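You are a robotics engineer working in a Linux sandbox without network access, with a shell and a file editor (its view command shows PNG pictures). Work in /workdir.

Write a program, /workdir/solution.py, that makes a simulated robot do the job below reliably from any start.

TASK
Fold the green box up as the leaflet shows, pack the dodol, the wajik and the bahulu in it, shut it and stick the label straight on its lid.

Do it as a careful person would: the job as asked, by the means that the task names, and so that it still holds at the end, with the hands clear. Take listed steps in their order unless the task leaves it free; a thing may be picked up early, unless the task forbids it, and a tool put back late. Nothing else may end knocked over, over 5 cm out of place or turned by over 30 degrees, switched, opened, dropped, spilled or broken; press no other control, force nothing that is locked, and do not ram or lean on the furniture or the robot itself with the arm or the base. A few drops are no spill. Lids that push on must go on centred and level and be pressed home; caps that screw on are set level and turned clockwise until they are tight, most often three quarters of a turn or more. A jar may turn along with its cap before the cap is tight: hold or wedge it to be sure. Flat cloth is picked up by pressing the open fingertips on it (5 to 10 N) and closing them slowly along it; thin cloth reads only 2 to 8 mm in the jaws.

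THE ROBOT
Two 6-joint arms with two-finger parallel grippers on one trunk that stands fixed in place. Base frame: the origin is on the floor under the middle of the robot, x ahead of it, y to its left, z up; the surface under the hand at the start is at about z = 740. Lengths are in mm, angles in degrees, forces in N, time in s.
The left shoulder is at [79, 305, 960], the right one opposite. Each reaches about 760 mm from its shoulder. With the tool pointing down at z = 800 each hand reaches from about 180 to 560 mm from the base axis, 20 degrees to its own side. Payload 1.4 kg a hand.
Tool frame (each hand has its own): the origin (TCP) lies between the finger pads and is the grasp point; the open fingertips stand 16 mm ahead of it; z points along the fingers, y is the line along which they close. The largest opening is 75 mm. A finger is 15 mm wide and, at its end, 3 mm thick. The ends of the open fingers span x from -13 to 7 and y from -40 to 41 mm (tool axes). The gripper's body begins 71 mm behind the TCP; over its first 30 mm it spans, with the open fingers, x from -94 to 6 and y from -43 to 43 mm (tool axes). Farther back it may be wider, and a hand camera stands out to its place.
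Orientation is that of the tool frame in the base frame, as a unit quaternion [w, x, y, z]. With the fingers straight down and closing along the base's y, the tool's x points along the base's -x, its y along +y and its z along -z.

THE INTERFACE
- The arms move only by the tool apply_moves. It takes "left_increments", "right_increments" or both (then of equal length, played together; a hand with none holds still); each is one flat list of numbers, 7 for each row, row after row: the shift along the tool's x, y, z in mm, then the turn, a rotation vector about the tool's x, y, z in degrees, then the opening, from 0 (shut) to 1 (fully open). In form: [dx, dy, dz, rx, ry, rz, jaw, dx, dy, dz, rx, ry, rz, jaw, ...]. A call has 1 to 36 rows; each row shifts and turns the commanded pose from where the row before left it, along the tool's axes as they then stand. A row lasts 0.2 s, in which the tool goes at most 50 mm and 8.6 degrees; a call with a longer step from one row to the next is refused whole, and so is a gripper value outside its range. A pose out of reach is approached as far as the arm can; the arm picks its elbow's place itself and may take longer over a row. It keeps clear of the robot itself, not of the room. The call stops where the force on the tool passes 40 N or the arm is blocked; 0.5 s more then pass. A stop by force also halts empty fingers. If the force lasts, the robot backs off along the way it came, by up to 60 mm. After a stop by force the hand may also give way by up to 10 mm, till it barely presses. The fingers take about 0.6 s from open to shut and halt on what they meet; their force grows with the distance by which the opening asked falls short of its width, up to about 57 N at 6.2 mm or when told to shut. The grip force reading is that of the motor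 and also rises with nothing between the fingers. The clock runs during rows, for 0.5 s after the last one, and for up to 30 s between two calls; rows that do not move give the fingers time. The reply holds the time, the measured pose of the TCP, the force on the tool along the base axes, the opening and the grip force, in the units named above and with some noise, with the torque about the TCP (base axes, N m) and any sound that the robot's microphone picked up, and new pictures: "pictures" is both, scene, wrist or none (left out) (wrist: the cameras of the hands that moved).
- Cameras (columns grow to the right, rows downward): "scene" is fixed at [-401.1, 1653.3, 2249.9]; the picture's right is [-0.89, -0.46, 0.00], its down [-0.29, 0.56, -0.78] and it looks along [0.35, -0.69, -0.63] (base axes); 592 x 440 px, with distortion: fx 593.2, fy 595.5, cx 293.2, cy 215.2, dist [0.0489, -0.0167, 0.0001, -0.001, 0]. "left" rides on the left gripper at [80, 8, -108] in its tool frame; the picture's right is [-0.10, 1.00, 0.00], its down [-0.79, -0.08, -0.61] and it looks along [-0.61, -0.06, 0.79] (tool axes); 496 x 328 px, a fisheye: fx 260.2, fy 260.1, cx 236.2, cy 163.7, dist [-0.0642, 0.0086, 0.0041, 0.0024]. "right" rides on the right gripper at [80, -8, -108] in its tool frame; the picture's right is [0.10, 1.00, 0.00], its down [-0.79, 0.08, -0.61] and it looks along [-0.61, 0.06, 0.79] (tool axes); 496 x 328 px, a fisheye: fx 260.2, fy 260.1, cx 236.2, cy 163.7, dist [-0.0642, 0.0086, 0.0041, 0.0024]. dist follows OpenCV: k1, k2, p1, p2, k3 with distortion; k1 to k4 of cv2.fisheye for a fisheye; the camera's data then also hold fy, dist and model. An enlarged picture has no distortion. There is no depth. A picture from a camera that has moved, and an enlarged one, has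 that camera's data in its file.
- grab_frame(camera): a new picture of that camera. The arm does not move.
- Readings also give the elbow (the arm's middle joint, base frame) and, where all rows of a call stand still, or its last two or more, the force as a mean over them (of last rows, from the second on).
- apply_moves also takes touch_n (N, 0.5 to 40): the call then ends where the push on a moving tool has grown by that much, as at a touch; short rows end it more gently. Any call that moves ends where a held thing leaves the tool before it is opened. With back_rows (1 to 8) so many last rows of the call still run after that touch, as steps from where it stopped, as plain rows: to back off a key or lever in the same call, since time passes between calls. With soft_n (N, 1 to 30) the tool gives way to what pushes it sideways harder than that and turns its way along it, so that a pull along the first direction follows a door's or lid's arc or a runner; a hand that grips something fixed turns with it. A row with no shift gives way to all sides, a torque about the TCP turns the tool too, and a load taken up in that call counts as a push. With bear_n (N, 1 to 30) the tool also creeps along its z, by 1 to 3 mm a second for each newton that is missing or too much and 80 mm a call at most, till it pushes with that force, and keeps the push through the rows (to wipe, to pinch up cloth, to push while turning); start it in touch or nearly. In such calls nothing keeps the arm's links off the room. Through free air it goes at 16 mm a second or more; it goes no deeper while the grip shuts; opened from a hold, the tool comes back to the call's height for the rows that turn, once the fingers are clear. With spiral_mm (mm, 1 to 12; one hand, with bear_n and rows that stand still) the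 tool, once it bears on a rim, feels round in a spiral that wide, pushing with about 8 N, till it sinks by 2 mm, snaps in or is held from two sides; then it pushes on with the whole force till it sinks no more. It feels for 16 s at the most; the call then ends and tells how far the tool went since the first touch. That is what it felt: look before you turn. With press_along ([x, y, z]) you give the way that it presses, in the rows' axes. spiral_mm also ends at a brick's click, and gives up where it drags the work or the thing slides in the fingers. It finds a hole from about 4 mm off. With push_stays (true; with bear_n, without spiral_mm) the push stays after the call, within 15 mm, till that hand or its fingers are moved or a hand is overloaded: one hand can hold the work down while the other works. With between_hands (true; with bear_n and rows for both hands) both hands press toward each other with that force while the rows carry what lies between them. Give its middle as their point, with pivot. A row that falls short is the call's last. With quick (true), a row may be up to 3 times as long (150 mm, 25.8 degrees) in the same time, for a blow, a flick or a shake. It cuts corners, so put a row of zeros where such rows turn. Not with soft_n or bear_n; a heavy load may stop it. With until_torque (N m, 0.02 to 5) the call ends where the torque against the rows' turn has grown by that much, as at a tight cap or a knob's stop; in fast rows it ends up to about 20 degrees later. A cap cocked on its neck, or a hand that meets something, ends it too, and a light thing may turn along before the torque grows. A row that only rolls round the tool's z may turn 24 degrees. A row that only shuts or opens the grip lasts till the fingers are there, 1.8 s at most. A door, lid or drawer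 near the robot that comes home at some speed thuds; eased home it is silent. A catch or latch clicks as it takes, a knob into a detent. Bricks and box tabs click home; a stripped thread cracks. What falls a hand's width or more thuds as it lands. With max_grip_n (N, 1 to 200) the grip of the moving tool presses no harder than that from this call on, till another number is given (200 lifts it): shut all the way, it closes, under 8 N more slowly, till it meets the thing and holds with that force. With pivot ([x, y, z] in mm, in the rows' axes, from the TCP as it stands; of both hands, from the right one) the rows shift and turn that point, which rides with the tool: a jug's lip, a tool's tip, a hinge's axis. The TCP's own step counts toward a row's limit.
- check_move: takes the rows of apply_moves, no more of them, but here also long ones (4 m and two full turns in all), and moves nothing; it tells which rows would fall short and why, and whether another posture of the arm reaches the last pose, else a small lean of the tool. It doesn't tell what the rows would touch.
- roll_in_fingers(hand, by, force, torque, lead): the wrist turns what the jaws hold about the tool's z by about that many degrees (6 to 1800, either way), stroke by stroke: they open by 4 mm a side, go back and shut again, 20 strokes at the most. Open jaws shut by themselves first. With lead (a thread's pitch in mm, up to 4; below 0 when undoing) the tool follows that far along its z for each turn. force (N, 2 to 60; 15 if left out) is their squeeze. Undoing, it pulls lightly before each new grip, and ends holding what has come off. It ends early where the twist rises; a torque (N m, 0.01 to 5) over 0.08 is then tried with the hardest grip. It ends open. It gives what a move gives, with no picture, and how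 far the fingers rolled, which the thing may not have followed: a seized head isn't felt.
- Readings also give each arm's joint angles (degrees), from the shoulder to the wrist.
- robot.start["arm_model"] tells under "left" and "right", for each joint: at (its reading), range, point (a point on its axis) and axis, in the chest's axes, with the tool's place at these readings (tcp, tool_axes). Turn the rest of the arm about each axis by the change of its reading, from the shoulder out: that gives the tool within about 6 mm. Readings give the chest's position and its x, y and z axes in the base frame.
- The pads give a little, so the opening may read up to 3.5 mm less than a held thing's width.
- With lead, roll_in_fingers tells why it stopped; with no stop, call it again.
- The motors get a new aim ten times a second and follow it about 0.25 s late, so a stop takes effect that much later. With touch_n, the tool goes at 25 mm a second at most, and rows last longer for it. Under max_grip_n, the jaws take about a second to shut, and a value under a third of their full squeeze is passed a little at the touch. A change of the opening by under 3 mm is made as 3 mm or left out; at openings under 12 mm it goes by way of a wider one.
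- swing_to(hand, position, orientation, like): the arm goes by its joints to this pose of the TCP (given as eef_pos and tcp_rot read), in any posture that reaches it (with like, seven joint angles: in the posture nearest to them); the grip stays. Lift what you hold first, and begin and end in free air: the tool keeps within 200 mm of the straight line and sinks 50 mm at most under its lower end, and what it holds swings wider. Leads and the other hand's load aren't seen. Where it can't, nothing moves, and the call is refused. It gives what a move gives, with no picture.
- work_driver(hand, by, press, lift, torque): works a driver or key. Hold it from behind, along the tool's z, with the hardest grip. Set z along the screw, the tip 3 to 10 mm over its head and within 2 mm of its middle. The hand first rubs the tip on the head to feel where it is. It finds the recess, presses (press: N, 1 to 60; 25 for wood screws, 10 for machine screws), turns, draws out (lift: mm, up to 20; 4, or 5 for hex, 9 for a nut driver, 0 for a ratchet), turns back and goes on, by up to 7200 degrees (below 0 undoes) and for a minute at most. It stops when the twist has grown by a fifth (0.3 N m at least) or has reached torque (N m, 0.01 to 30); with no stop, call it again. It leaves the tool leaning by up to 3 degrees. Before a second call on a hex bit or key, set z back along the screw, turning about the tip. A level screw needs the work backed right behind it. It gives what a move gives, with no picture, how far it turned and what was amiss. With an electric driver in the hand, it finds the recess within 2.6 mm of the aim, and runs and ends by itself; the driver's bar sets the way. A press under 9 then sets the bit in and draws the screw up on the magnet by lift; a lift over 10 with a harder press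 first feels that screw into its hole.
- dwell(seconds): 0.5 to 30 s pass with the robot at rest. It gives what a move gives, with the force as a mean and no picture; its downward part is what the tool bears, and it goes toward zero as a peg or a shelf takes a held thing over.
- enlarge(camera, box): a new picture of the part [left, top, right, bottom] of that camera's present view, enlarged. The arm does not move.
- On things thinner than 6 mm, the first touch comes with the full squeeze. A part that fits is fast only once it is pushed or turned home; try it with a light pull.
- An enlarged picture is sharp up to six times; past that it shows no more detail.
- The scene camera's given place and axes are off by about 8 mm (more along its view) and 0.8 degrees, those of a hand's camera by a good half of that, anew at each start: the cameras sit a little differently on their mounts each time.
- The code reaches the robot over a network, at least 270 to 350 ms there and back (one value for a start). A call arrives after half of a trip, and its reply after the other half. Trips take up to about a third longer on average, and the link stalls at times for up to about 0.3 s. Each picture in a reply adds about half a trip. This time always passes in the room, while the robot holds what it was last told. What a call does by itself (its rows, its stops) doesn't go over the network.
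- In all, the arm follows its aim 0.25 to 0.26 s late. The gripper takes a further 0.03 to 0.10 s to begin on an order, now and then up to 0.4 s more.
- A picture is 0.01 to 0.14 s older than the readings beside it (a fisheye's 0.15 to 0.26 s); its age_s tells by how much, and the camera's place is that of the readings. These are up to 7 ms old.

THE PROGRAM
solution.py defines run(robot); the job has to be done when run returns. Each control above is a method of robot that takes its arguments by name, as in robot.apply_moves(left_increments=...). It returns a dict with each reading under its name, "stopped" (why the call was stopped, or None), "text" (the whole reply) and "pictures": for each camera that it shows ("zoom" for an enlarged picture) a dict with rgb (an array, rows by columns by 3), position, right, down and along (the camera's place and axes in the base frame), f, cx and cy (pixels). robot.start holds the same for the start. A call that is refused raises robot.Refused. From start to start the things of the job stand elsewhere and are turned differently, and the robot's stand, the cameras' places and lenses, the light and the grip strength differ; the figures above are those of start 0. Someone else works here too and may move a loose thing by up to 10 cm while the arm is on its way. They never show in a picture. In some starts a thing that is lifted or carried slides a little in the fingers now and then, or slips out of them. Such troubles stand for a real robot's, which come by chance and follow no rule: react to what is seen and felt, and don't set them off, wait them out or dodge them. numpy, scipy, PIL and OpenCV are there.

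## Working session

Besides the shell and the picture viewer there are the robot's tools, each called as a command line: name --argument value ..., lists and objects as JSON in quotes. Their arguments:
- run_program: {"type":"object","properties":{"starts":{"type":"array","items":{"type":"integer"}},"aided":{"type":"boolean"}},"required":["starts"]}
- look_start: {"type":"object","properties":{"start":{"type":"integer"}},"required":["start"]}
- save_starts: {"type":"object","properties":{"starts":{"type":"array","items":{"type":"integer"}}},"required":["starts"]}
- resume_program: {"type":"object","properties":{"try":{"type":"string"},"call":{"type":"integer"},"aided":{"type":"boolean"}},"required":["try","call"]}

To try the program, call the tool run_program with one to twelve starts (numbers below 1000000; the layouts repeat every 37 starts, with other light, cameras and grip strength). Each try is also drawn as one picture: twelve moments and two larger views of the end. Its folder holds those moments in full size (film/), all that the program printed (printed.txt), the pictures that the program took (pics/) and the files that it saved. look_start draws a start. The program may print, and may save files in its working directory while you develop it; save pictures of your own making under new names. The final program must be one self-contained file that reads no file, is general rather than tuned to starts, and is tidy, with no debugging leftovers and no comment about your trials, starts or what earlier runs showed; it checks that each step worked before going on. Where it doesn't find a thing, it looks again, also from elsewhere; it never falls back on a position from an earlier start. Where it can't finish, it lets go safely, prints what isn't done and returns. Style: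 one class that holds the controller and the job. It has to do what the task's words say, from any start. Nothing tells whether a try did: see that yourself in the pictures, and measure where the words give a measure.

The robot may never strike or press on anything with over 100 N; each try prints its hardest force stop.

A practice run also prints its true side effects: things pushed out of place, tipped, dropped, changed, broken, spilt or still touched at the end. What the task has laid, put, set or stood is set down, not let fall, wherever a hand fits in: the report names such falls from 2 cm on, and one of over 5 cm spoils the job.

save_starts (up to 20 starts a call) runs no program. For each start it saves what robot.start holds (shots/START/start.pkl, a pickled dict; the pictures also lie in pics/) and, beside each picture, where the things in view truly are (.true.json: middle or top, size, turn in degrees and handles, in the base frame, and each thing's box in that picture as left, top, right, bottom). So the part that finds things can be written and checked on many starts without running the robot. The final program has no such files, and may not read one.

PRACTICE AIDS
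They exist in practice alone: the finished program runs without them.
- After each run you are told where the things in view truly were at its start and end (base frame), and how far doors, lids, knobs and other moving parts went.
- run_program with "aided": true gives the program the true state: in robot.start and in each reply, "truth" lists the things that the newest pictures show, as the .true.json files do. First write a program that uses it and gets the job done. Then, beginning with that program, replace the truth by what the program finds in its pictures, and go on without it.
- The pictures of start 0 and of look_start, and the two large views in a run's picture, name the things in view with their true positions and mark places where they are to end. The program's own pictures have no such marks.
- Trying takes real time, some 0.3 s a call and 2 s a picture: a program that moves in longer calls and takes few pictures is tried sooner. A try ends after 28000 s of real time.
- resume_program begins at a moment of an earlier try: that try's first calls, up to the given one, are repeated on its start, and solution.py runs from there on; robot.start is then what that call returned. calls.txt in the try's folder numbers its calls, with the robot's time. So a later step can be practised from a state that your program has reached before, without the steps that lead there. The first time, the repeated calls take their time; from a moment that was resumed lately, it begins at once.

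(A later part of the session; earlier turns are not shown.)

run_program --starts '[9,46,83,120,157,194]' --aided true

```text
start 9: the program ran to its end; ended at 242 s after 124 calls; force stops 0; side effects: none; picture: runs/020_start9/film.png
truly, at the start (base frame, mm): green box middle [311.0, 24.0, 741.0], turned -86.0 degrees; dodol middle [483.0, 202.0, 749.0], turned -97.0 degrees; green box inside top [315.0, 25.0, 743.0], turned -86.0 degrees; wajik middle [446.0, 346.0, 749.0], turned 127.0 degrees; bahulu middle [280.0, 440.0, 749.0], turned -47.0 degrees; label middle [361.0, -349.0, 815.0], turned -69.0 degrees; green box right front ear middle [234.0, -99.0, 741.0], turned to -0.0 degrees (shut 90.0, open 0.0); green box right outer wall middle [319.0, -105.0, 741.0], turned to -0.0 degrees (shut 90.0, open 0.0); green box front wall middle [226.0, 19.0, 741.0], turned to 0.0 degrees (shut 90.0, open 0.0); green box right wall top middle [321.0, -140.0, 741.0], turned to 0.0 degrees (shut 90.0, open 0.0); green box left inner wall middle [299.0, 223.0, 741.0], turned to 0.0 degrees (shut 90.0, open 0.0); green box right inner wall middle [323.0, -174.0, 741.0], turned to 0.0 degrees (shut 90.0, open 0.0); green box right back ear middle [402.0, -89.0, 741.0], turned to 0.0 degrees (shut 90.0, open 0.0); green box left wall top middle [301.0, 189.0, 741.0], turned to 0.0 degrees (shut 90.0, open 0.0); green box back wall middle [396.0, 30.0, 741.0], turned to -0.0 degrees (shut 90.0, open 0.0); green box left outer wall middle [303.0, 154.0, 741.0], turned to -0.0 degrees (shut 90.0, open 0.0)
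truly, at the end (base frame, mm): green box middle [313.0, -22.0, 742.0], turned -86.0 degrees; dodol middle [482.0, 204.0, 749.0], turned -97.0 degrees; green box inside top [317.0, -22.0, 743.0], turned -86.0 degrees; label middle [361.0, -349.0, 815.0], turned -69.0 degrees; green box right front ear middle [238.0, -147.0, 747.0], turned to 0.1 degrees (shut 90.0, open 0.0); green box front wall middle [228.0, -29.0, 747.0], turned to 11.0 degrees (shut 90.0, open 0.0); green box right outer wall middle [322.0, -152.0, 742.0], turned to 0.1 degrees (shut 90.0, open 0.0); green box right wall top middle [325.0, -187.0, 742.0], turned to 0.0 degrees (shut 90.0, open 0.0); green box right inner wall middle [327.0, -221.0, 742.0], turned to 0.0 degrees (shut 90.0, open 0.0); green box right back ear middle [405.0, -135.0, 742.0], turned to 0.1 degrees (shut 90.0, open 0.0); green box left front ear middle [221.0, 90.0, 747.0], turned to 0.0 degrees (shut 90.0, open 0.0); green box back wall middle [398.0, -16.0, 742.0], turned to -0.0 degrees (shut 90.0, open 0.0); green box left outer wall middle [303.0, 107.0, 742.0], turned to 0.2 degrees (shut 90.0, open 0.0); green box left back ear middle [388.0, 102.0, 742.0], turned to 0.0 degrees (shut 90.0, open 0.0); green box right lid wing middle [490.0, -120.0, 742.0], turned to 0.1 degrees (shut 90.0, open 0.0); green box lid middle [482.0, -10.0, 742.0], turned to 0.0 degrees (shut 90.0, open 0.0)
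truly, parts that move: green box right front ear turns from 90 (shut) to 0 (open) degrees: -0 at the start, -0 to 0.1 on the way, 0.1 at the end; green box right outer wall turns from 90 (shut) to 0 (open) degrees: -0 at the start, -0 to 0.1 on the way, 0.1 at the end; green box front wall turns from 90 (shut) to 0 (open) degrees: 0 at the start, 0 to 11 on the way, 11 at the end; green box right wall top turns from 90 (shut) to 0 (open) degrees: 0 at the start, 0 to 0 on the way, 0 at the end; green box left inner wall turns from 90 (shut) to 0 (open) degrees: 0 at the start, 0 to 48.8 on the way, 21.6 at the end; green box right inner wall turns from 90 (shut) to 0 (open) degrees: 0 at the start, 0 to 0 on the way, 0 at the end; green box right back ear turns from 90 (shut) to 0 (open) degrees: 0 at the start, 0 to 0.1 on the way, 0.1 at the end; green box left wall top turns from 90 (shut) to 0 (open) degrees: 0 at the start, -0.2 to 1.7 on the way, 1.1 at the end

start 46: the program ran to its end; ended at 156 s after 77 calls; force stops 1, the hardest at 41 N; side effects: raya box is still touched; picture: runs/020_start46/film.png
truly, at the start (base frame, mm): green box middle [311.0, 24.0, 741.0], turned -86.0 degrees; dodol middle [483.0, 202.0, 749.0], turned -97.0 degrees; green box inside top [315.0, 25.0, 743.0], turned -86.0 degrees; wajik middle [446.0, 346.0, 749.0], turned 127.0 degrees; bahulu middle [280.0, 440.0, 749.0], turned -47.0 degrees; label middle [361.0, -349.0, 815.0], turned -69.0 degrees; green box right front ear middle [234.0, -99.0, 741.0], turned to -0.0 degrees (shut 90.0, open 0.0); green box right outer wall middle [319.0, -105.0, 741.0], turned to -0.0 degrees (shut 90.0, open 0.0); green box front wall middle [226.0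, 19.0, 741.0], turned to 0.0 degrees (shut 90.0, open 0.0); green box right wall top middle [321.0, -140.0, 741.0], turned to 0.0 degrees (shut 90.0, open 0.0); green box left inner wall middle [299.0, 223.0, 741.0], turned to 0.0 degrees (shut 90.0, open 0.0); green box left wall top middle [301.0, 189.0, 741.0], turned to 0.0 degrees (shut 90.0, open 0.0); green box right back ear middle [402.0, -89.0, 741.0], turned to 0.0 degrees (shut 90.0, open 0.0); green box right inner wall middle [323.0, -174.0, 741.0], turned to 0.0 degrees (shut 90.0, open 0.0); green box back wall middle [396.0, 30.0, 741.0], turned to -0.0 degrees (shut 90.0, open 0.0); green box left outer wall middle [303.0, 154.0, 741.0], turned to -0.0 degrees (shut 90.0, open 0.0)
truly, at the end (base frame, mm): green box middle [312.0, 25.0, 742.0], turned -87.0 degrees; dodol middle [483.0, 203.0, 749.0], turned -97.0 degrees; green box inside top [316.0, 25.0, 743.0], turned -87.0 degrees; label middle [361.0, -349.0, 815.0], turned -69.0 degrees; green box left outer wall middle [304.0, 155.0, 742.0], turned to 0.0 degrees (shut 90.0, open 0.0); green box front wall middle [227.0, 20.0, 742.0], turned to 0.0 degrees (shut 90.0, open 0.0); green box left front ear middle [221.0, 138.0, 742.0], turned to 0.0 degrees (shut 90.0, open 0.0); green box back wall middle [397.0, 30.0, 742.0], turned to -0.0 degrees (shut 90.0, open 0.0); green box left back ear middle [389.0, 148.0, 742.0], turned to 0.0 degrees (shut 90.0, open 0.0); green box left wall top middle [302.0, 189.0, 742.0], turned to -0.0 degrees (shut 90.0, open 0.0); green box left inner wall middle [300.0, 224.0, 742.0], turned to -0.0 degrees (shut 90.0, open 0.0); green box right outer wall middle [320.0, -105.0, 742.0], turned to 0.0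 degrees (shut 90.0, open 0.0); green box lid middle [481.0, 35.0, 741.0], turned to 0.0 degrees (shut 90.0, open 0.0); green box right front ear middle [235.0, -99.0, 742.0], turned to 0.0 degrees (shut 90.0, open 0.0); green box left lid wing middle [475.0, 145.0, 742.0], turned to 0.0 degrees (shut 90.0, open 0.0); green box right back ear middle [403.0, -89.0, 742.0], turned to 0.0 degrees (shut 90.0, open 0.0)
truly, parts that move: green box right front ear turns from 90 (shut) to 0 (open) degrees: -0 at the start, -0 to -0 on the way, 0 at the end; green box right outer wall turns from 90 (shut) to 0 (open) degrees: -0 at the start, -0 to -0 on the way, 0 at the end; green box front wall turns from 90 (shut) to 0 (open) degrees: 0 at the start, 0 to 0 on the way, 0 at the end; green box right wall top turns from 90 (shut) to 0 (open) degrees: 0 at the start, 0 to 0 on the way, -0 at the end; green box left inner wall turns from 90 (shut) to 0 (open) degrees: 0 at the start, 0 to 0 on the way, -0 at the end; green box left wall top turns from 90 (shut) to 0 (open) degrees: 0 at the start, 0 to 0 on the way, -0 at the end; green box right back ear turns from 90 (shut) to 0 (open) degrees: 0 at the start, 0 to 0 on the way, 0 at the end; green box right inner wall turns from 90 (shut) to 0 (open) degrees: 0 at the start, 0 to 0 on the way, -0 at the end

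start 83: the program ran to its end; ended at 222 s after 115 calls; force stops 0; side effects: raya box is still touched; picture: runs/020_start83/film.png
truly, at the start (base frame, mm): green box middle [311.0, 24.0, 741.0], turned -86.0 degrees; dodol middle [483.0, 202.0, 749.0], turned -97.0 degrees; green box inside top [315.0, 25.0, 743.0], turned -86.0 degrees; wajik middle [446.0, 346.0, 749.0], turned 127.0 degrees; bahulu middle [280.0, 440.0, 749.0], turned -47.0 degrees; label middle [361.0, -349.0, 815.0], turned -69.0 degrees; green box front wall middle [226.0, 19.0, 741.0], turned to 0.0 degrees (shut 90.0, open 0.0); green box right front ear middle [234.0, -99.0, 741.0], turned to -0.0 degrees (shut 90.0, open 0.0); green box right outer wall middle [319.0, -105.0, 741.0], turned to -0.0 degrees (shut 90.0, open 0.0); green box right wall top middle [321.0, -140.0, 741.0], turned to 0.0 degrees (shut 90.0, open 0.0); green box back wall middle [396.0, 30.0, 741.0], turned to -0.0 degrees (shut 90.0, open 0.0); green box right back ear middle [402.0, -89.0, 741.0], turned to 0.0 degrees (shut 90.0, open 0.0); green box right inner wall middle [323.0, -174.0, 741.0], turned to 0.0 degrees (shut 90.0, open 0.0); green box left inner wall middle [299.0, 223.0, 741.0], turned to 0.0 degrees (shut 90.0, open 0.0); green box left wall top middle [301.0, 189.0, 741.0], turned to 0.0 degrees (shut 90.0, open 0.0); green box left front ear middle [220.0, 138.0, 741.0], turned to -0.0 degrees (shut 90.0, open 0.0)
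truly, at the end (base frame, mm): green box middle [344.0, -33.0, 742.0], turned -90.0 degrees; dodol middle [482.0, 205.0, 749.0], turned -96.0 degrees; green box inside top [348.0, -33.0, 743.0], turned -90.0 degrees; wajik middle [446.0, 346.0, 749.0], turned 127.0 degrees; bahulu middle [280.0, 440.0, 749.0], turned -47.0 degrees; label middle [361.0, -349.0, 815.0], turned -69.0 degrees; green box right front ear middle [259.0, -151.0, 742.0], turned to 0.1 degrees (shut 90.0, open 0.0); green box front wall middle [259.0, -32.0, 742.0], turned to 0.0 degrees (shut 90.0, open 0.0); green box right outer wall middle [343.0, -163.0, 742.0], turned to 0.0 degrees (shut 90.0, open 0.0); green box right wall top middle [343.0, -198.0, 742.0], turned to 0.0 degrees (shut 90.0, open 0.0); green box right inner wall middle [343.0, -232.0, 742.0], turned to 0.0 degrees (shut 90.0, open 0.0); green box right back ear middle [427.0, -152.0, 742.0], turned to 0.1 degrees (shut 90.0, open 0.0); green box back wall middle [430.0, -33.0, 742.0], turned to -0.0 degrees (shut 90.0, open 0.0); green box left front ear middle [260.0, 86.0, 742.0], turned to 0.0 degrees (shut 90.0, open 0.0); green box left outer wall middle [345.0, 97.0, 742.0], turned to 0.1 degrees (shut 90.0, open 0.0); green box left wall top middle [345.0, 132.0, 742.0], turned to -0.9 degrees (shut 90.0, open 0.0)
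truly, parts that move: green box front wall turns from 90 (shut) to 0 (open) degrees: 0 at the start, 0 to 0 on the way, 0 at the end; green box right front ear turns from 90 (shut) to 0 (open) degrees: -0 at the start, -0 to 0.1 on the way, 0.1 at the end; green box right outer wall turns from 90 (shut) to 0 (open) degrees: -0 at the start, -0 to -0 on the way, 0 at the end; green box right wall top turns from 90 (shut) to 0 (open) degrees: 0 at the start, 0 to 0 on the way, 0 at the end; green box back wall turns from 90 (shut) to 0 (open) degrees: -0 at the start, -0 to 0.1 on the way, -0 at the end; green box right back ear turns from 90 (shut) to 0 (open) degrees: 0 at the start, 0 to 0.1 on the way, 0.1 at the end; green box right inner wall turns from 90 (shut) to 0 (open) degrees: 0 at the start, 0 to 0 on the way, 0 at the end; green box left inner wall turns from 90 (shut) to 0 (open) degrees: 0 at the start, 0 to 53.4 on the way, 17.5 at the end

start 120: the program ran to its end; ended at 204 s after 113 calls; force stops 1, the hardest at 40 N; side effects: none; picture: runs/020_start120/film.png
truly, at the start (base frame, mm): green box middle [311.0, 24.0, 741.0], turned -86.0 degrees; dodol middle [483.0, 202.0, 749.0], turned -97.0 degrees; green box inside top [315.0, 25.0, 743.0], turned -86.0 degrees; wajik middle [446.0, 346.0, 749.0], turned 127.0 degrees; bahulu middle [280.0, 440.0, 749.0], turned -47.0 degrees; label middle [361.0, -349.0, 815.0], turned -69.0 degrees; green box right front ear middle [234.0, -99.0, 741.0], turned to -0.0 degrees (shut 90.0, open 0.0); green box right outer wall middle [319.0, -105.0, 741.0], turned to -0.0 degrees (shut 90.0, open 0.0); green box left inner wall middle [299.0, 223.0, 741.0], turned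 to 0.0 degrees (shut 90.0, open 0.0); green box front wall middle [226.0, 19.0, 741.0], turned to 0.0 degrees (shut 90.0, open 0.0); green box right wall top middle [321.0, -140.0, 741.0], turned to 0.0 degrees (shut 90.0, open 0.0); green box left wall top middle [301.0, 189.0, 741.0], turned to 0.0 degrees (shut 90.0, open 0.0); green box right inner wall middle [323.0, -174.0, 741.0], turned to 0.0 degrees (shut 90.0, open 0.0); green box right back ear middle [402.0, -89.0, 741.0], turned to 0.0 degrees (shut 90.0, open 0.0); green box left outer wall middle [303.0, 154.0, 741.0], turned to -0.0 degrees (shut 90.0, open 0.0); green box back wall middle [396.0, 30.0, 741.0], turned to -0.0 degrees (shut 90.0, open 0.0)
truly, at the end (base frame, mm): green box middle [309.0, 30.0, 742.0], turned -87.0 degrees; dodol middle [482.0, 205.0, 749.0], turned -96.0 degrees; green box inside top [313.0, 30.0, 743.0], turned -87.0 degrees; wajik middle [446.0, 346.0, 749.0], turned 127.0 degrees; bahulu middle [280.0, 440.0, 749.0], turned -47.0 degrees; label middle [361.0, -349.0, 815.0], turned -69.0 degrees; green box left inner wall middle [299.0, 229.0, 742.0], turned to -0.0 degrees (shut 90.0, open 0.0); green box left wall top middle [301.0, 195.0, 742.0], turned to 0.8 degrees (shut 90.0, open 0.0); green box left outer wall middle [303.0, 160.0, 742.0], turned to -0.0 degrees (shut 90.0, open 0.0); green box left front ear middle [219.0, 144.0, 742.0], turned to 0.0 degrees (shut 90.0, open 0.0); green box left back ear middle [387.0, 153.0, 742.0], turned to 0.0 degrees (shut 90.0, open 0.0); green box left lid wing middle [473.0, 148.0, 742.0], turned to 0.1 degrees (shut 90.0, open 0.0); green box front wall middle [224.0, 26.0, 742.0], turned to 0.0 degrees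 (shut 90.0, open 0.0); green box back wall middle [395.0, 34.0, 742.0], turned to -0.0 degrees (shut 90.0, open 0.0); label feeder middle [401.0, -333.0, 777.0], turned -69.0 degrees; green box lid middle [478.0, 38.0, 742.0], turned to 0.0 degrees (shut 90.0, open 0.0)
truly, parts that move: green box right front ear turns from 90 (shut) to 0 (open) degrees: -0 at the start, -0 to -0 on the way, 0 at the end; green box right outer wall turns from 90 (shut) to 0 (open) degrees: -0 at the start, -0 to -0 on the way, 0 at the end; green box left inner wall turns from 90 (shut) to 0 (open) degrees: 0 at the start, 0 to 0 on the way, -0 at the end; green box front wall turns from 90 (shut) to 0 (open) degrees: 0 at the start, 0 to 0 on the way, 0 at the end; green box right wall top turns from 90 (shut) to 0 (open) degrees: 0 at the start, 0 to 0 on the way, -0 at the end; green box left wall top turns from 90 (shut) to 0 (open) degrees: 0 at the start, 0 to 0.8 on the way, 0.8 at the end; green box right inner wall turns from 90 (shut) to 0 (open) degrees: 0 at the start, 0 to 0 on the way, -0 at the end; green box right back ear turns from 90 (shut) to 0 (open) degrees: 0 at the start, 0 to 0 on the way, 0 at the end

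start 157: the program ran to its end; ended at 454 s after 150 calls; force stops 1, the hardest at 43 N; side effects: none; picture: runs/020_start157/film.png
truly, at the start (base frame, mm): green box middle [311.0, 24.0, 741.0], turned -86.0 degrees; dodol middle [483.0, 202.0, 749.0], turned -97.0 degrees; green box inside top [315.0, 25.0, 743.0], turned -86.0 degrees; wajik middle [446.0, 346.0, 749.0], turned 127.0 degrees; bahulu middle [280.0, 440.0, 749.0], turned -47.0 degrees; label middle [361.0, -349.0, 815.0], turned -69.0 degrees; green box left inner wall middle [299.0, 223.0, 741.0], turned to 0.0 degrees (shut 90.0, open 0.0); green box left wall top middle [301.0, 189.0, 741.0], turned to 0.0 degrees (shut 90.0, open 0.0); green box left outer wall middle [303.0, 154.0, 741.0], turned to -0.0 degrees (shut 90.0, open 0.0); green box left back ear middle [388.0, 148.0, 741.0], turned to 0.0 degrees (shut 90.0, open 0.0); green box front wall middle [226.0, 19.0, 741.0], turned to 0.0 degrees (shut 90.0, open 0.0); green box right front ear middle [234.0, -99.0, 741.0], turned to -0.0 degrees (shut 90.0, open 0.0); green box right outer wall middle [319.0, -105.0, 741.0], turned to -0.0 degrees (shut 90.0, open 0.0); green box left front ear middle [220.0, 138.0, 741.0], turned to -0.0 degrees (shut 90.0, open 0.0); green box right wall top middle [321.0, -140.0, 741.0], turned to 0.0 degrees (shut 90.0, open 0.0); green box back wall middle [396.0, 30.0, 741.0], turned to -0.0 degrees (shut 90.0, open 0.0)
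truly, at the end (base frame, mm): green box middle [357.0, -32.0, 742.0], turned -91.0 degrees; dodol middle [483.0, 203.0, 749.0], turned -97.0 degrees; green box inside top [361.0, -32.0, 743.0], turned -91.0 degrees; wajik middle [446.0, 346.0, 749.0], turned 127.0 degrees; bahulu middle [280.0, 440.0, 749.0], turned -47.0 degrees; label middle [361.0, -349.0, 815.0], turned -69.0 degrees; green box left back ear middle [443.0, 86.0, 742.0], turned to 0.0 degrees (shut 90.0, open 0.0); green box left outer wall middle [359.0, 98.0, 742.0], turned to 0.1 degrees (shut 90.0, open 0.0); green box left lid wing middle [528.0, 76.0, 742.0], turned to 0.0 degrees (shut 90.0, open 0.0); green box left wall top middle [360.0, 133.0, 742.0], turned to -0.9 degrees (shut 90.0, open 0.0); green box left inner wall middle [360.0, 166.0, 751.0], turned to 18.0 degrees (shut 90.0, open 0.0); green box back wall middle [443.0, -33.0, 742.0], turned to -0.0 degrees (shut 90.0, open 0.0); green box left front ear middle [292.0, 82.0, 773.0], turned to -40.3 degrees (shut 90.0, open 0.0); green box lid middle [527.0, -34.0, 742.0], turned to 0.1 degrees (shut 90.0, open 0.0); green box front wall middle [306.0, -31.0, 773.0], turned to 94.9 degrees (shut 90.0, open 0.0); green box tuck flap middle [607.0, -35.0, 742.0], turned to 0.0 degrees (shut 90.0, open 0.0)
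truly, parts that move: green box left inner wall turns from 90 (shut) to 0 (open) degrees: 0 at the start, 0 to 53 on the way, 18 at the end; green box left wall top turns from 90 (shut) to 0 (open) degrees: 0 at the start, -0.9 to 1.7 on the way, -0.9 at the end; green box left outer wall turns from 90 (shut) to 0 (open) degrees: -0 at the start, -0.2 to 1.4 on the way, 0.1 at the end; green box left back ear turns from 90 (shut) to 0 (open) degrees: 0 at the start, 0 to 0 on the way, 0 at the end; green box front wall turns from 90 (shut) to 0 (open) degrees: 0 at the start, 0 to 158.8 on the way, 94.9 at the end; green box right front ear turns from 90 (shut) to 0 (open) degrees: -0 at the start, -70.9 to -0 on the way, -40.3 at the end; green box right outer wall turns from 90 (shut) to 0 (open) degrees: -0 at the start, -0 to 0.3 on the way, 0 at the end; green box left front ear turns from 90 (shut) to 0 (open) degrees: -0 at the start, -70.9 to -0 on the way, -40.3 at the end

start 194: the program ran to its end; ended at 224 s after 108 calls; force stops 1, the hardest at 40 N; side effects: raya box is still touched; picture: runs/020_start194/film.png
truly, at the start (base frame, mm): green box middle [311.0, 24.0, 741.0], turned -86.0 degrees; dodol middle [483.0, 202.0, 749.0], turned -97.0 degrees; green box inside top [315.0, 25.0, 743.0], turned -86.0 degrees; wajik middle [446.0, 346.0, 749.0], turned 127.0 degrees; bahulu middle [280.0, 440.0, 749.0], turned -47.0 degrees; label middle [361.0, -349.0, 815.0], turned -69.0 degrees; green box front wall middle [226.0, 19.0, 741.0], turned to 0.0 degrees (shut 90.0, open 0.0); green box right front ear middle [234.0, -99.0, 741.0], turned to -0.0 degrees (shut 90.0, open 0.0); green box left inner wall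 middle [299.0, 223.0, 741.0], turned to 0.0 degrees (shut 90.0, open 0.0); green box right outer wall middle [319.0, -105.0, 741.0], turned to -0.0 degrees (shut 90.0, open 0.0); green box left wall top middle [301.0, 189.0, 741.0], turned to 0.0 degrees (shut 90.0, open 0.0); green box back wall middle [396.0, 30.0, 741.0], turned to -0.0 degrees (shut 90.0, open 0.0); green box left back ear middle [388.0, 148.0, 741.0], turned to 0.0 degrees (shut 90.0, open 0.0); green box right wall top middle [321.0, -140.0, 741.0], turned to 0.0 degrees (shut 90.0, open 0.0); green box left outer wall middle [303.0, 154.0, 741.0], turned to -0.0 degrees (shut 90.0, open 0.0); green box right back ear middle [402.0, -89.0, 741.0], turned to 0.0 degrees (shut 90.0, open 0.0)
truly, at the end (base frame, mm): green box middle [314.0, -27.0, 742.0], turned -85.0 degrees; dodol middle [483.0, 203.0, 749.0], turned -97.0 degrees; green box inside top [318.0, -27.0, 744.0], turned -85.0 degrees; wajik middle [446.0, 346.0, 749.0], turned 127.0 degrees; bahulu middle [280.0, 440.0, 749.0], turned -47.0 degrees; label middle [361.0, -349.0, 815.0], turned -69.0 degrees; green box right front ear middle [242.0, -153.0, 752.0], turned to 0.1 degrees (shut 90.0, open 0.0); green box front wall middle [230.0, -35.0, 752.0], turned to 15.2 degrees (shut 90.0, open 0.0); green box right outer wall middle [326.0, -157.0, 742.0], turned to 0.0 degrees (shut 90.0, open 0.0); green box right wall top middle [329.0, -191.0, 742.0], turned to 0.0 degrees (shut 90.0, open 0.0); green box right inner wall middle [332.0, -225.0, 742.0], turned to 0.0 degrees (shut 90.0, open 0.0); green box right back ear middle [408.0, -137.0, 742.0], turned to 0.1 degrees (shut 90.0, open 0.0); green box back wall middle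 [399.0, -19.0, 742.0], turned to 0.9 degrees (shut 90.0, open 0.0); green box left front ear middle [220.0, 83.0, 752.0], turned to 0.0 degrees (shut 90.0, open 0.0); green box left outer wall middle [301.0, 102.0, 742.0], turned to 0.0 degrees (shut 90.0, open 0.0); green box left back ear middle [386.0, 99.0, 742.0], turned to 0.0 degrees (shut 90.0, open 0.0)
truly, parts that move: green box front wall turns from 90 (shut) to 0 (open) degrees: 0 at the start, 0 to 15.2 on the way, 15.2 at the end; green box right front ear turns from 90 (shut) to 0 (open) degrees: -0 at the start, -0 to 0.1 on the way, 0.1 at the end; green box left inner wall turns from 90 (shut) to 0 (open) degrees: 0 at the start, -0.1 to 50.7 on the way, 21.9 at the end; green box right outer wall turns from 90 (shut) to 0 (open) degrees: -0 at the start, -0 to -0 on the way, 0 at the end; green box left wall top turns from 90 (shut) to 0 (open) degrees: 0 at the start, 0 to 1.5 on the way, 0.5 at the end; green box back wall turns from 90 (shut) to 0 (open) degrees: -0 at the start, -0 to 1.7 on the way, 0.9 at the end; green box left back ear turns from 90 (shut) to 0 (open) degrees: 0 at the start, 0 to 0 on the way, 0 at the end; green box right wall top turns from 90 (shut) to 0 (open) degrees: 0 at the start, 0 to 0 on the way, 0 at the end
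```

```bash
cd /workdir
grep -v "^ *\(File\|~\|p\.\|self\|try\|raise\)" runs/020_start157/out.txt | cut -c1-190
```

```text
True
  look left [0] hits 339 0.98 misfit 0 place [333.2  17.3 -86.6] NEW  0.3s
True
  look right [0] hits 377 0.91 misfit 1 place [319.5  16.9 -88.2]   0.1s
  look left [3] hits 331 0.94 misfit 1 place [317.4  17.5 -88.3]   0.1s
  look left [5] hits 318 0.92 misfit 1 place [317.6  16.3 -88.2]   0.1s
  look left [7] hits 165 0.88 misfit 7 place [317.5  17.4 -88.2]   0.1s
  look left [9] hits 174 0.84 misfit 1 place [319.   16.4 -88.3]   0.1s
  look left [11] hits 216 0.89 misfit 2 place [320.1  15.7 -88.3]   0.1s
  look left [13] hits 318 0.95 misfit 47 place [320.5  16.  -88.4]   0.1s
  look left [15] hits 224 0.89 misfit 6 place [320.3  16.1 -88.4]   0.1s
  look left [17] hits 249 0.92 misfit 3 place [320.2  16.1 -88.3]   0.1s
  look left [19] hits 333 0.96 misfit 22 place [320.3  15.7 -88.3]   0.1s
[ 0.8  0.4 -0.3 -4.8 -2.7 -1.2 -0.1 -0.7 -0.1 -5.8  3.5  0.4 -0.6  0.   0.   1.2  1.3 -1.8  0.   0.  -0.1  0.7  0.9 -0. ]
  look right [22] hits 348 0.84 misfit 1 place [318.9  15.8 -88.4]   0.1s
  look right [24] hits 267 0.73 misfit 1 place [318.9  16.  -88.5]   0.1s
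  look right [26] hits 295 0.91 misfit 1 place [318.8  16.  -88.5]   0.1s
  look right [28] hits 191 0.92 misfit 9 place [319.6  16.4 -88.4]   0.1s
  look right [30] hits 204 0.88 misfit 17 place [319.7  16.1 -88.4]   0.1s
  look right [32] hits 194 0.88 misfit 4 place [319.7  16.1 -88.4]   0.1s
  look right [34] hits 300 0.88 misfit 1 place [319.7  16.2 -88.4]   0.1s
  look right [36] hits 212 0.90 misfit 7 place [318.9  15.9 -88.5]   0.1s
  look right [38] hits 311 0.89 misfit 4 place [318.7  15.9 -88.6]   0.1s
[-1.6  1.2  0.1  2.3 -0.   0.   0.4 -1.3 -0.2  6.1 -4.9 -0.3  0.4 -0.3  0.3  2.5  0.1 -0.9  0.   0.  -0.1  0.6  1.1  0. ]
  look right [41] hits 200 0.83 misfit 3 place [318.6  15.8 -88.6]   0.1s
[42] press 4 t=102.2 | r tip[39.8 -2.   5.6] err[-0.2 -2.1  2.6] F[0.3 0.4 8.8] w20.0 B311,24,741,-86,0
  look right [43] hits 193 0.82 misfit 5 place [318.7  15.8 -88.6]   0.1s
[44] press 15 t=104.3 | r tip[38.8 -1.2  7.4] err[-1.1 -1.3  4.4] F[ 0.9  1.6 20.2] w20.0 B311,24,741,-86,0
  look right [45] hits 182 0.77 misfit 14 place [318.7  15.8 -88.6]   0.1s
[46] press 28 t=106.6 | r tip[40.1 -5.5  5. ] err[ 0.1 -5.5  2. ] F[-0.1  1.9 32.7] w20.0 B311,24,741,-86,0
  look right [47] hits 193 0.82 misfit 19 place [318.5  15.7 -88.6]   0.1s
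  look right [51] hits 154 0.80 misfit 6 place [318.7  15.8 -88.6]   0.1s
[52] press 4 t=116.6 | r tip[39.5 -0.1  9.1] err[-0.5 -0.   6.1] F[-0.1 -2.5 11.7] w19.8 B311,24,741,-86,0
  look right [53] hits 152 0.80 misfit 2 place [318.6  15.8 -88.6]   0.1s
[54] press 15 t=118.9 | r tip[36.3  1.3 11. ] err[-3.6  1.4  8. ] F[-0.  -0.5 21.6] w19.5 B311,24,741,-86,0
  look right [55] hits 149 0.78 misfit 39 place [318.6  15.8 -88.6]   0.1s
[56] press 28 t=121.1 | r tip[39.1  0.1  8.4] err[-0.9  0.2  5.4] F[ 0.2 -0.3 33.5] w19.0 B311,24,741,-86,0
  look right [57] hits 156 0.83 misfit 8 place [318.6  15.7 -88.6]   0.1s
  look left [62] hits 212 0.91 misfit 8 place [318.7  16.  -88.6]   0.1s
[63] press 4 t=135.5 | l tip[-40.   -3.4   5.3] err[-0.1 -3.4  2.3] F[-1.7 -1.9  9.2] w20.0 B311,24,741,-86,0
  look left [64] hits 204 0.90 misfit 4 place [318.8  15.9 -88.6]   0.1s
[65] press 15 t=137.8 | l tip[-39.4  -3.8   8. ] err[ 0.4 -3.7  5. ] F[-2.5  0.4 23.4] w19.8 B311,24,741,-86,0
  look left [66] hits 196 0.86 misfit 11 place [318.8  15.8 -88.6]   0.1s
[67] press 28 t=139.9 | l tip[-42.5  -7.    6.9] err[-2.7 -7.   3.9] F[-2.5 -0.5 34.8] w19.8 B311,24,741,-86,0
  look left [68] hits 203 0.88 misfit 20 place [318.8  15.9 -88.6]   0.1s
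  look left [72] hits 170 0.92 misfit 2 place [318.7  16.  -88.6]   0.1s
[73] press 4 t=150.0 | l tip[-42.4  -0.8   9.1] err[-2.5 -0.8  6.1] F[-1.  -2.3 12. ] w19.8 B311,24,741,-86,0
  look left [74] hits 171 0.92 misfit 1 place [318.7  16.  -88.6]   0.1s
[75] press 15 t=152.2 | l tip[-43.7   1.3  11.8] err[-3.7  1.3  8.8] F[-1.4 -1.8 26. ] w19.5 B311,24,741,-86,0
  look left [76] hits 168 0.91 misfit 24 place [318.9  15.9 -88.6]   0.1s
[77] press 28 t=154.4 | l tip[-49.2   0.1  11.2] err[-9.2  0.1  8.2] F[-1.9 -1.6 38.3] w19.0 B311,24,741,-86,0
  look left [78] hits 162 0.87 misfit 62 place [318.9  16.  -88.6]   0.1s
  look left [81] hits 199 0.88 misfit 11 place [318.8  16.  -88.6]   0.1s
[84] lever left inner left (0, -1, 0) press 25 grip 12 t=165.3 | l tip[-195.4    1.5   12.5] err[1.1 1.5 1.4] F[ 0.2  1.3 -1.2] w74.9 B311,24,741,-86,0
[86] shut t=174.3 | l tip[-196.6    0.7    4.4] err[-1.   0.7  3.3] F[-1.5 -2.6 33.9] w73.3 B311,26,742,-87,0
[87] up t=176.8 | l tip[-187.    -2.7   36. ] err[-2.6 -2.7  6.7] F[-3.8 -2.3 24.7] w61.1 B311,24,742,-87,0 liw=53.0
[88] rel t=179.9 | l tip[-198.    -0.1   69.9] err[-2.  -0.1  0.4] F[-0.1  1.8 -0.3] w74.9 B311,23,742,-87,0 liw=23.3
  look left [89] hits 156 0.87 misfit 8 place [318.7  15.5 -88.4] NEW left inner=24.7(23.3) 0.1s
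  look left [91] hits 345 0.92 misfit 2 place [319.4  14.6 -88.4]  left inner=22.4(23.3) 0.1s
[92] pinch left inner left (0, -1, 0) t=185.1 | l tip[-192.9   -3.9   24.1] err[-2.1 -3.9 -1.4] F[ 0.3 -0.2  1.2] w74.9 B311,23,742,-87,0 liw=23.3
[93] shut t=187.0 | l tip[-185.3   -2.4   28.1] err[-1.5 -2.4 -1.3] F[-1.1  0.5  0.4] w47.1 B313,13,742,-86,0 liw=24.6 low=1.4 lwt=1.5
[94] fold 90 t=189.0 | l tip[-172.5    0.2   29.3] err[-4.4  0.2 -4.2] F[-1.3 -0.2  2.1] w10.1 B317,-22,742,-85,0 liw=27.3 lwt=1.7
[95] moved t=191.7 | l tip[-169.    49.6   33.6] err[ -7.3 -16.9   0.1] F[-0.4 -3.7  3.4] w7.8 B344,-24,743,-90,1 bw=1.2 liw=32.1
[96] fold 130 t=194.0 | l tip[-145.3    2.9   18.2] err[ 2.3  2.9 -7.8] F[ 0.4  0.5 -0.7] w0.0 B354,-32,742,-90,0 liw=22.4
the left hand can't reach there
[97] fold 70 t=196.9 | l tip[-183.7   -1.8   25.8] err[-4.6 -1.8 -5.8] F[-0.  -1.4  0.7] w0.0 B353,-32,742,-89,0 liw=17.9 lwt=-0.9
[98] free t=198.9 | l tip[-200.     1.2   88.9] err[-0.4  1.2  1. ] F[ 0.6  0.3 -0.4] w74.9 B353,-32,742,-89,0 liw=17.9 lwt=-0.9
  look left [99] hits 288 0.94 misfit 0 place [359.  -43.  -90.8] NEW left inner=19.1(17.9) left top=-2.9(-0.9) 0.2s
  look right [102] hits 187 0.79 misfit 5 place [358.6 -42.7 -91. ]   0.1s
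[105] lever front right (-70, -1, 0) press 25 grip 12 t=210.8 | r tip[ 67.8 -79.6  12. ] err[-2.2  2.9  1. ] F[-0.6  0.7 -0.7] w74.9 B353,-32,742,-89,0 lwt=-0.9
[107] shut t=215.0 | r tip[ 67.7 -82.1   1.9] err[-2.3 -1.   0.8] F[-0.7  0.2 29.3] w72.0 B352,-32,742,-89,0 lwt=-0.9
[108] up t=217.4 | r tip[ 71.7 -73.   31.5] err[ 1.7 -1.1  4.4] F[ 1.2  1.6 23.9] w59.0 B355,-32,741,-89,0 fw=20.0
[109] rel t=220.4 | r tip[ 70.4 -81.2  70.7] err[0.4 0.8 1.2] F[-1.3  0.6 -0.2] w74.9 B355,-32,742,-88,0 fw=20.0 lwt=-0.9
  look right [110] hits 170 0.86 misfit 2 place [359.5 -43.5 -90.5] NEW front=20.3(20.0) 0.1s
push left (40, 1, 0, 0) hold [[-0.6  0.  -0.8]
 [72.8 28.5  4.5]] 10.122295995212411
  look left [113] hits 182 0.94 misfit 2 place [359.9 -43.1 -90.5]  front=20.2(20.0) 0.1s
[115] hold t=235.4 | l tip[ -43.  -125.6    8.3] err[-3.  -2.2 -2.1] F[0.1 0.  0.2] w0.0 | r tip[74.1 32.4  7.6] err[1.3 3.9 3. ] F[ 3.  -0.2 25.6] w0.0 B355,-32,741,-88,0 fw=20.0
[116] 70 t=238.5 | l tip[-44.4 -89.   42.1] err[-4.4 -9.1 -5.6] F[-1.6 -6.4  0.5] w0.0 B357,-31,741,-90,0 fw=58.8
[117] at 170 3 t=242.7 | l tip[-42.5 -18.3  31.7] err[ -2.5 -12.7  17.4] F[-1.9 -2.6 12.1] w0.0 B357,-31,741,-90,0 fw=141.5 lfe=-13.2 lwt=-0.9 rfe=-13.2
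[118] back t=245.9 | l tip[ -43.  -105.    30.2] err[-3.  -2.1 -2.9] F[ 0.6  1.6 -0.7] w0.0 B357,-31,741,-90,0 fw=75.9 lfe=-1.4 rfe=-1.4
[119] at 170 3 t=250.8 | l tip[-35.7 -11.5  33.5] err[ 4.3 -5.9 19.1] F[-1.1 -5.2 13.6] w0.0 B357,-31,741,-90,0 fw=144.5 lfe=-20.3 lwt=-0.9 rfe=-20.3
[123] held 120 t=374.4 | l tip[-36.2  -5.7  23.4] err[ 3.8 -0.1  9.1] F[-0.2 -1.8  9.7] w0.0 B357,-30,741,-90,0 fw=158.8 lfe=-70.9 lwt=-0.9 rfe=-70.9
[124] back t=377.6 | l tip[ -42.2 -104.6   31.3] err[-2.2 -1.8 -1.7] F[-0.1  0.2  1. ] w0.0 B357,-30,741,-90,0 fw=95.1 lfe=-40.3 rfe=-40.3
[125] 5s t=383.5 B357,-30,741,-90,0 fw=95.1 lfe=-40.3 rfe=-40.3
[126] 35s t=414.4 B357,-30,741,-90,0 fw=95.1 lfe=-40.3 rfe=-40.3
  look left [128] hits 225 0.99 misfit 1 place [362.8 -38.9 -92.4] NEW front=94.5(95.1) 0.1s
  look right [131] hits 252 0.89 misfit 4 place [363.2 -38.6 -92.2]   0.1s
   STOPPED stopped in row 1 (right hand): the force on the tool passed its limit at 43 N (the readings are from after the stop); the commanded pose is now the measured one
right inner the arm stopped: stopped in row 1 (right hand): the force on the tool passed its limit at 43 N (the readings are from after the stop); the commanded pose is now the measured one
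  look right [136] hits 179 0.90 misfit 1 place [363.2 -38.3 -92.2]   0.1s
[139] lever right back ear right (-82, 1, -12) press 25 grip 12 t=433.5 | r tip[123.5  88.4   8.9] err[-0.1  0.  -3.5] F[ 0.2 -0.1  0. ] w74.9 B357,-29,741,-90,0 fw=95.1 rfe=-40.3
[141] shut t=437.9 | r tip[117.9  89.4   2.2] err[ 1.4  1.  -0.6] F[ 0.2 -0.3 29.7] w67.1 B357,-30,742,-90,0 fw=95.0 rfe=-40.3
[142] up t=440.6 | r tip[98.7 90.4 22.1] err[-7.6  2.  -3.7] F[-4.2 -1.9 24.5] w23.7 B358,-31,742,-91,0 fw=95.0 rbe=4.2 rfe=-40.3
[143] rel t=443.7 | r tip[122.5  91.   64.9] err[-0.2  2.7 -5.9] F[-1.1  0.2  0.7] w74.6 B357,-32,741,-91,0 fw=94.9 rbe=4.2 rfe=-40.3
  look right [144] hits 158 0.91 misfit 1 place [364.5 -41.9 -93.1] NEW right back ear=3.7(4.2) 0.1s
  look right [146] hits 162 0.93 misfit 6 place [363.9 -43.1 -93. ]   0.1s
[149] lever left back ear right (82, -1, -24) press 25 grip 12 t=451.1 | r tip[-123.5   88.2   10.6] err[ 0.   0.3 -3.1] F[-1.6 -0.3 -0.8] w74.6 B357,-32,741,-91,0 fw=94.9 lfe=-40.3 liw=18.0
   STOPPED stopped in row 7 (right hand): the arm was blocked (hand on something outside); the commanded pose is now the measured one
left back ear the arm stopped: stopped in row 7 (right hand): the arm was blocked (hand on something outside); the commanded pose is now the measured one
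right wing no option
```

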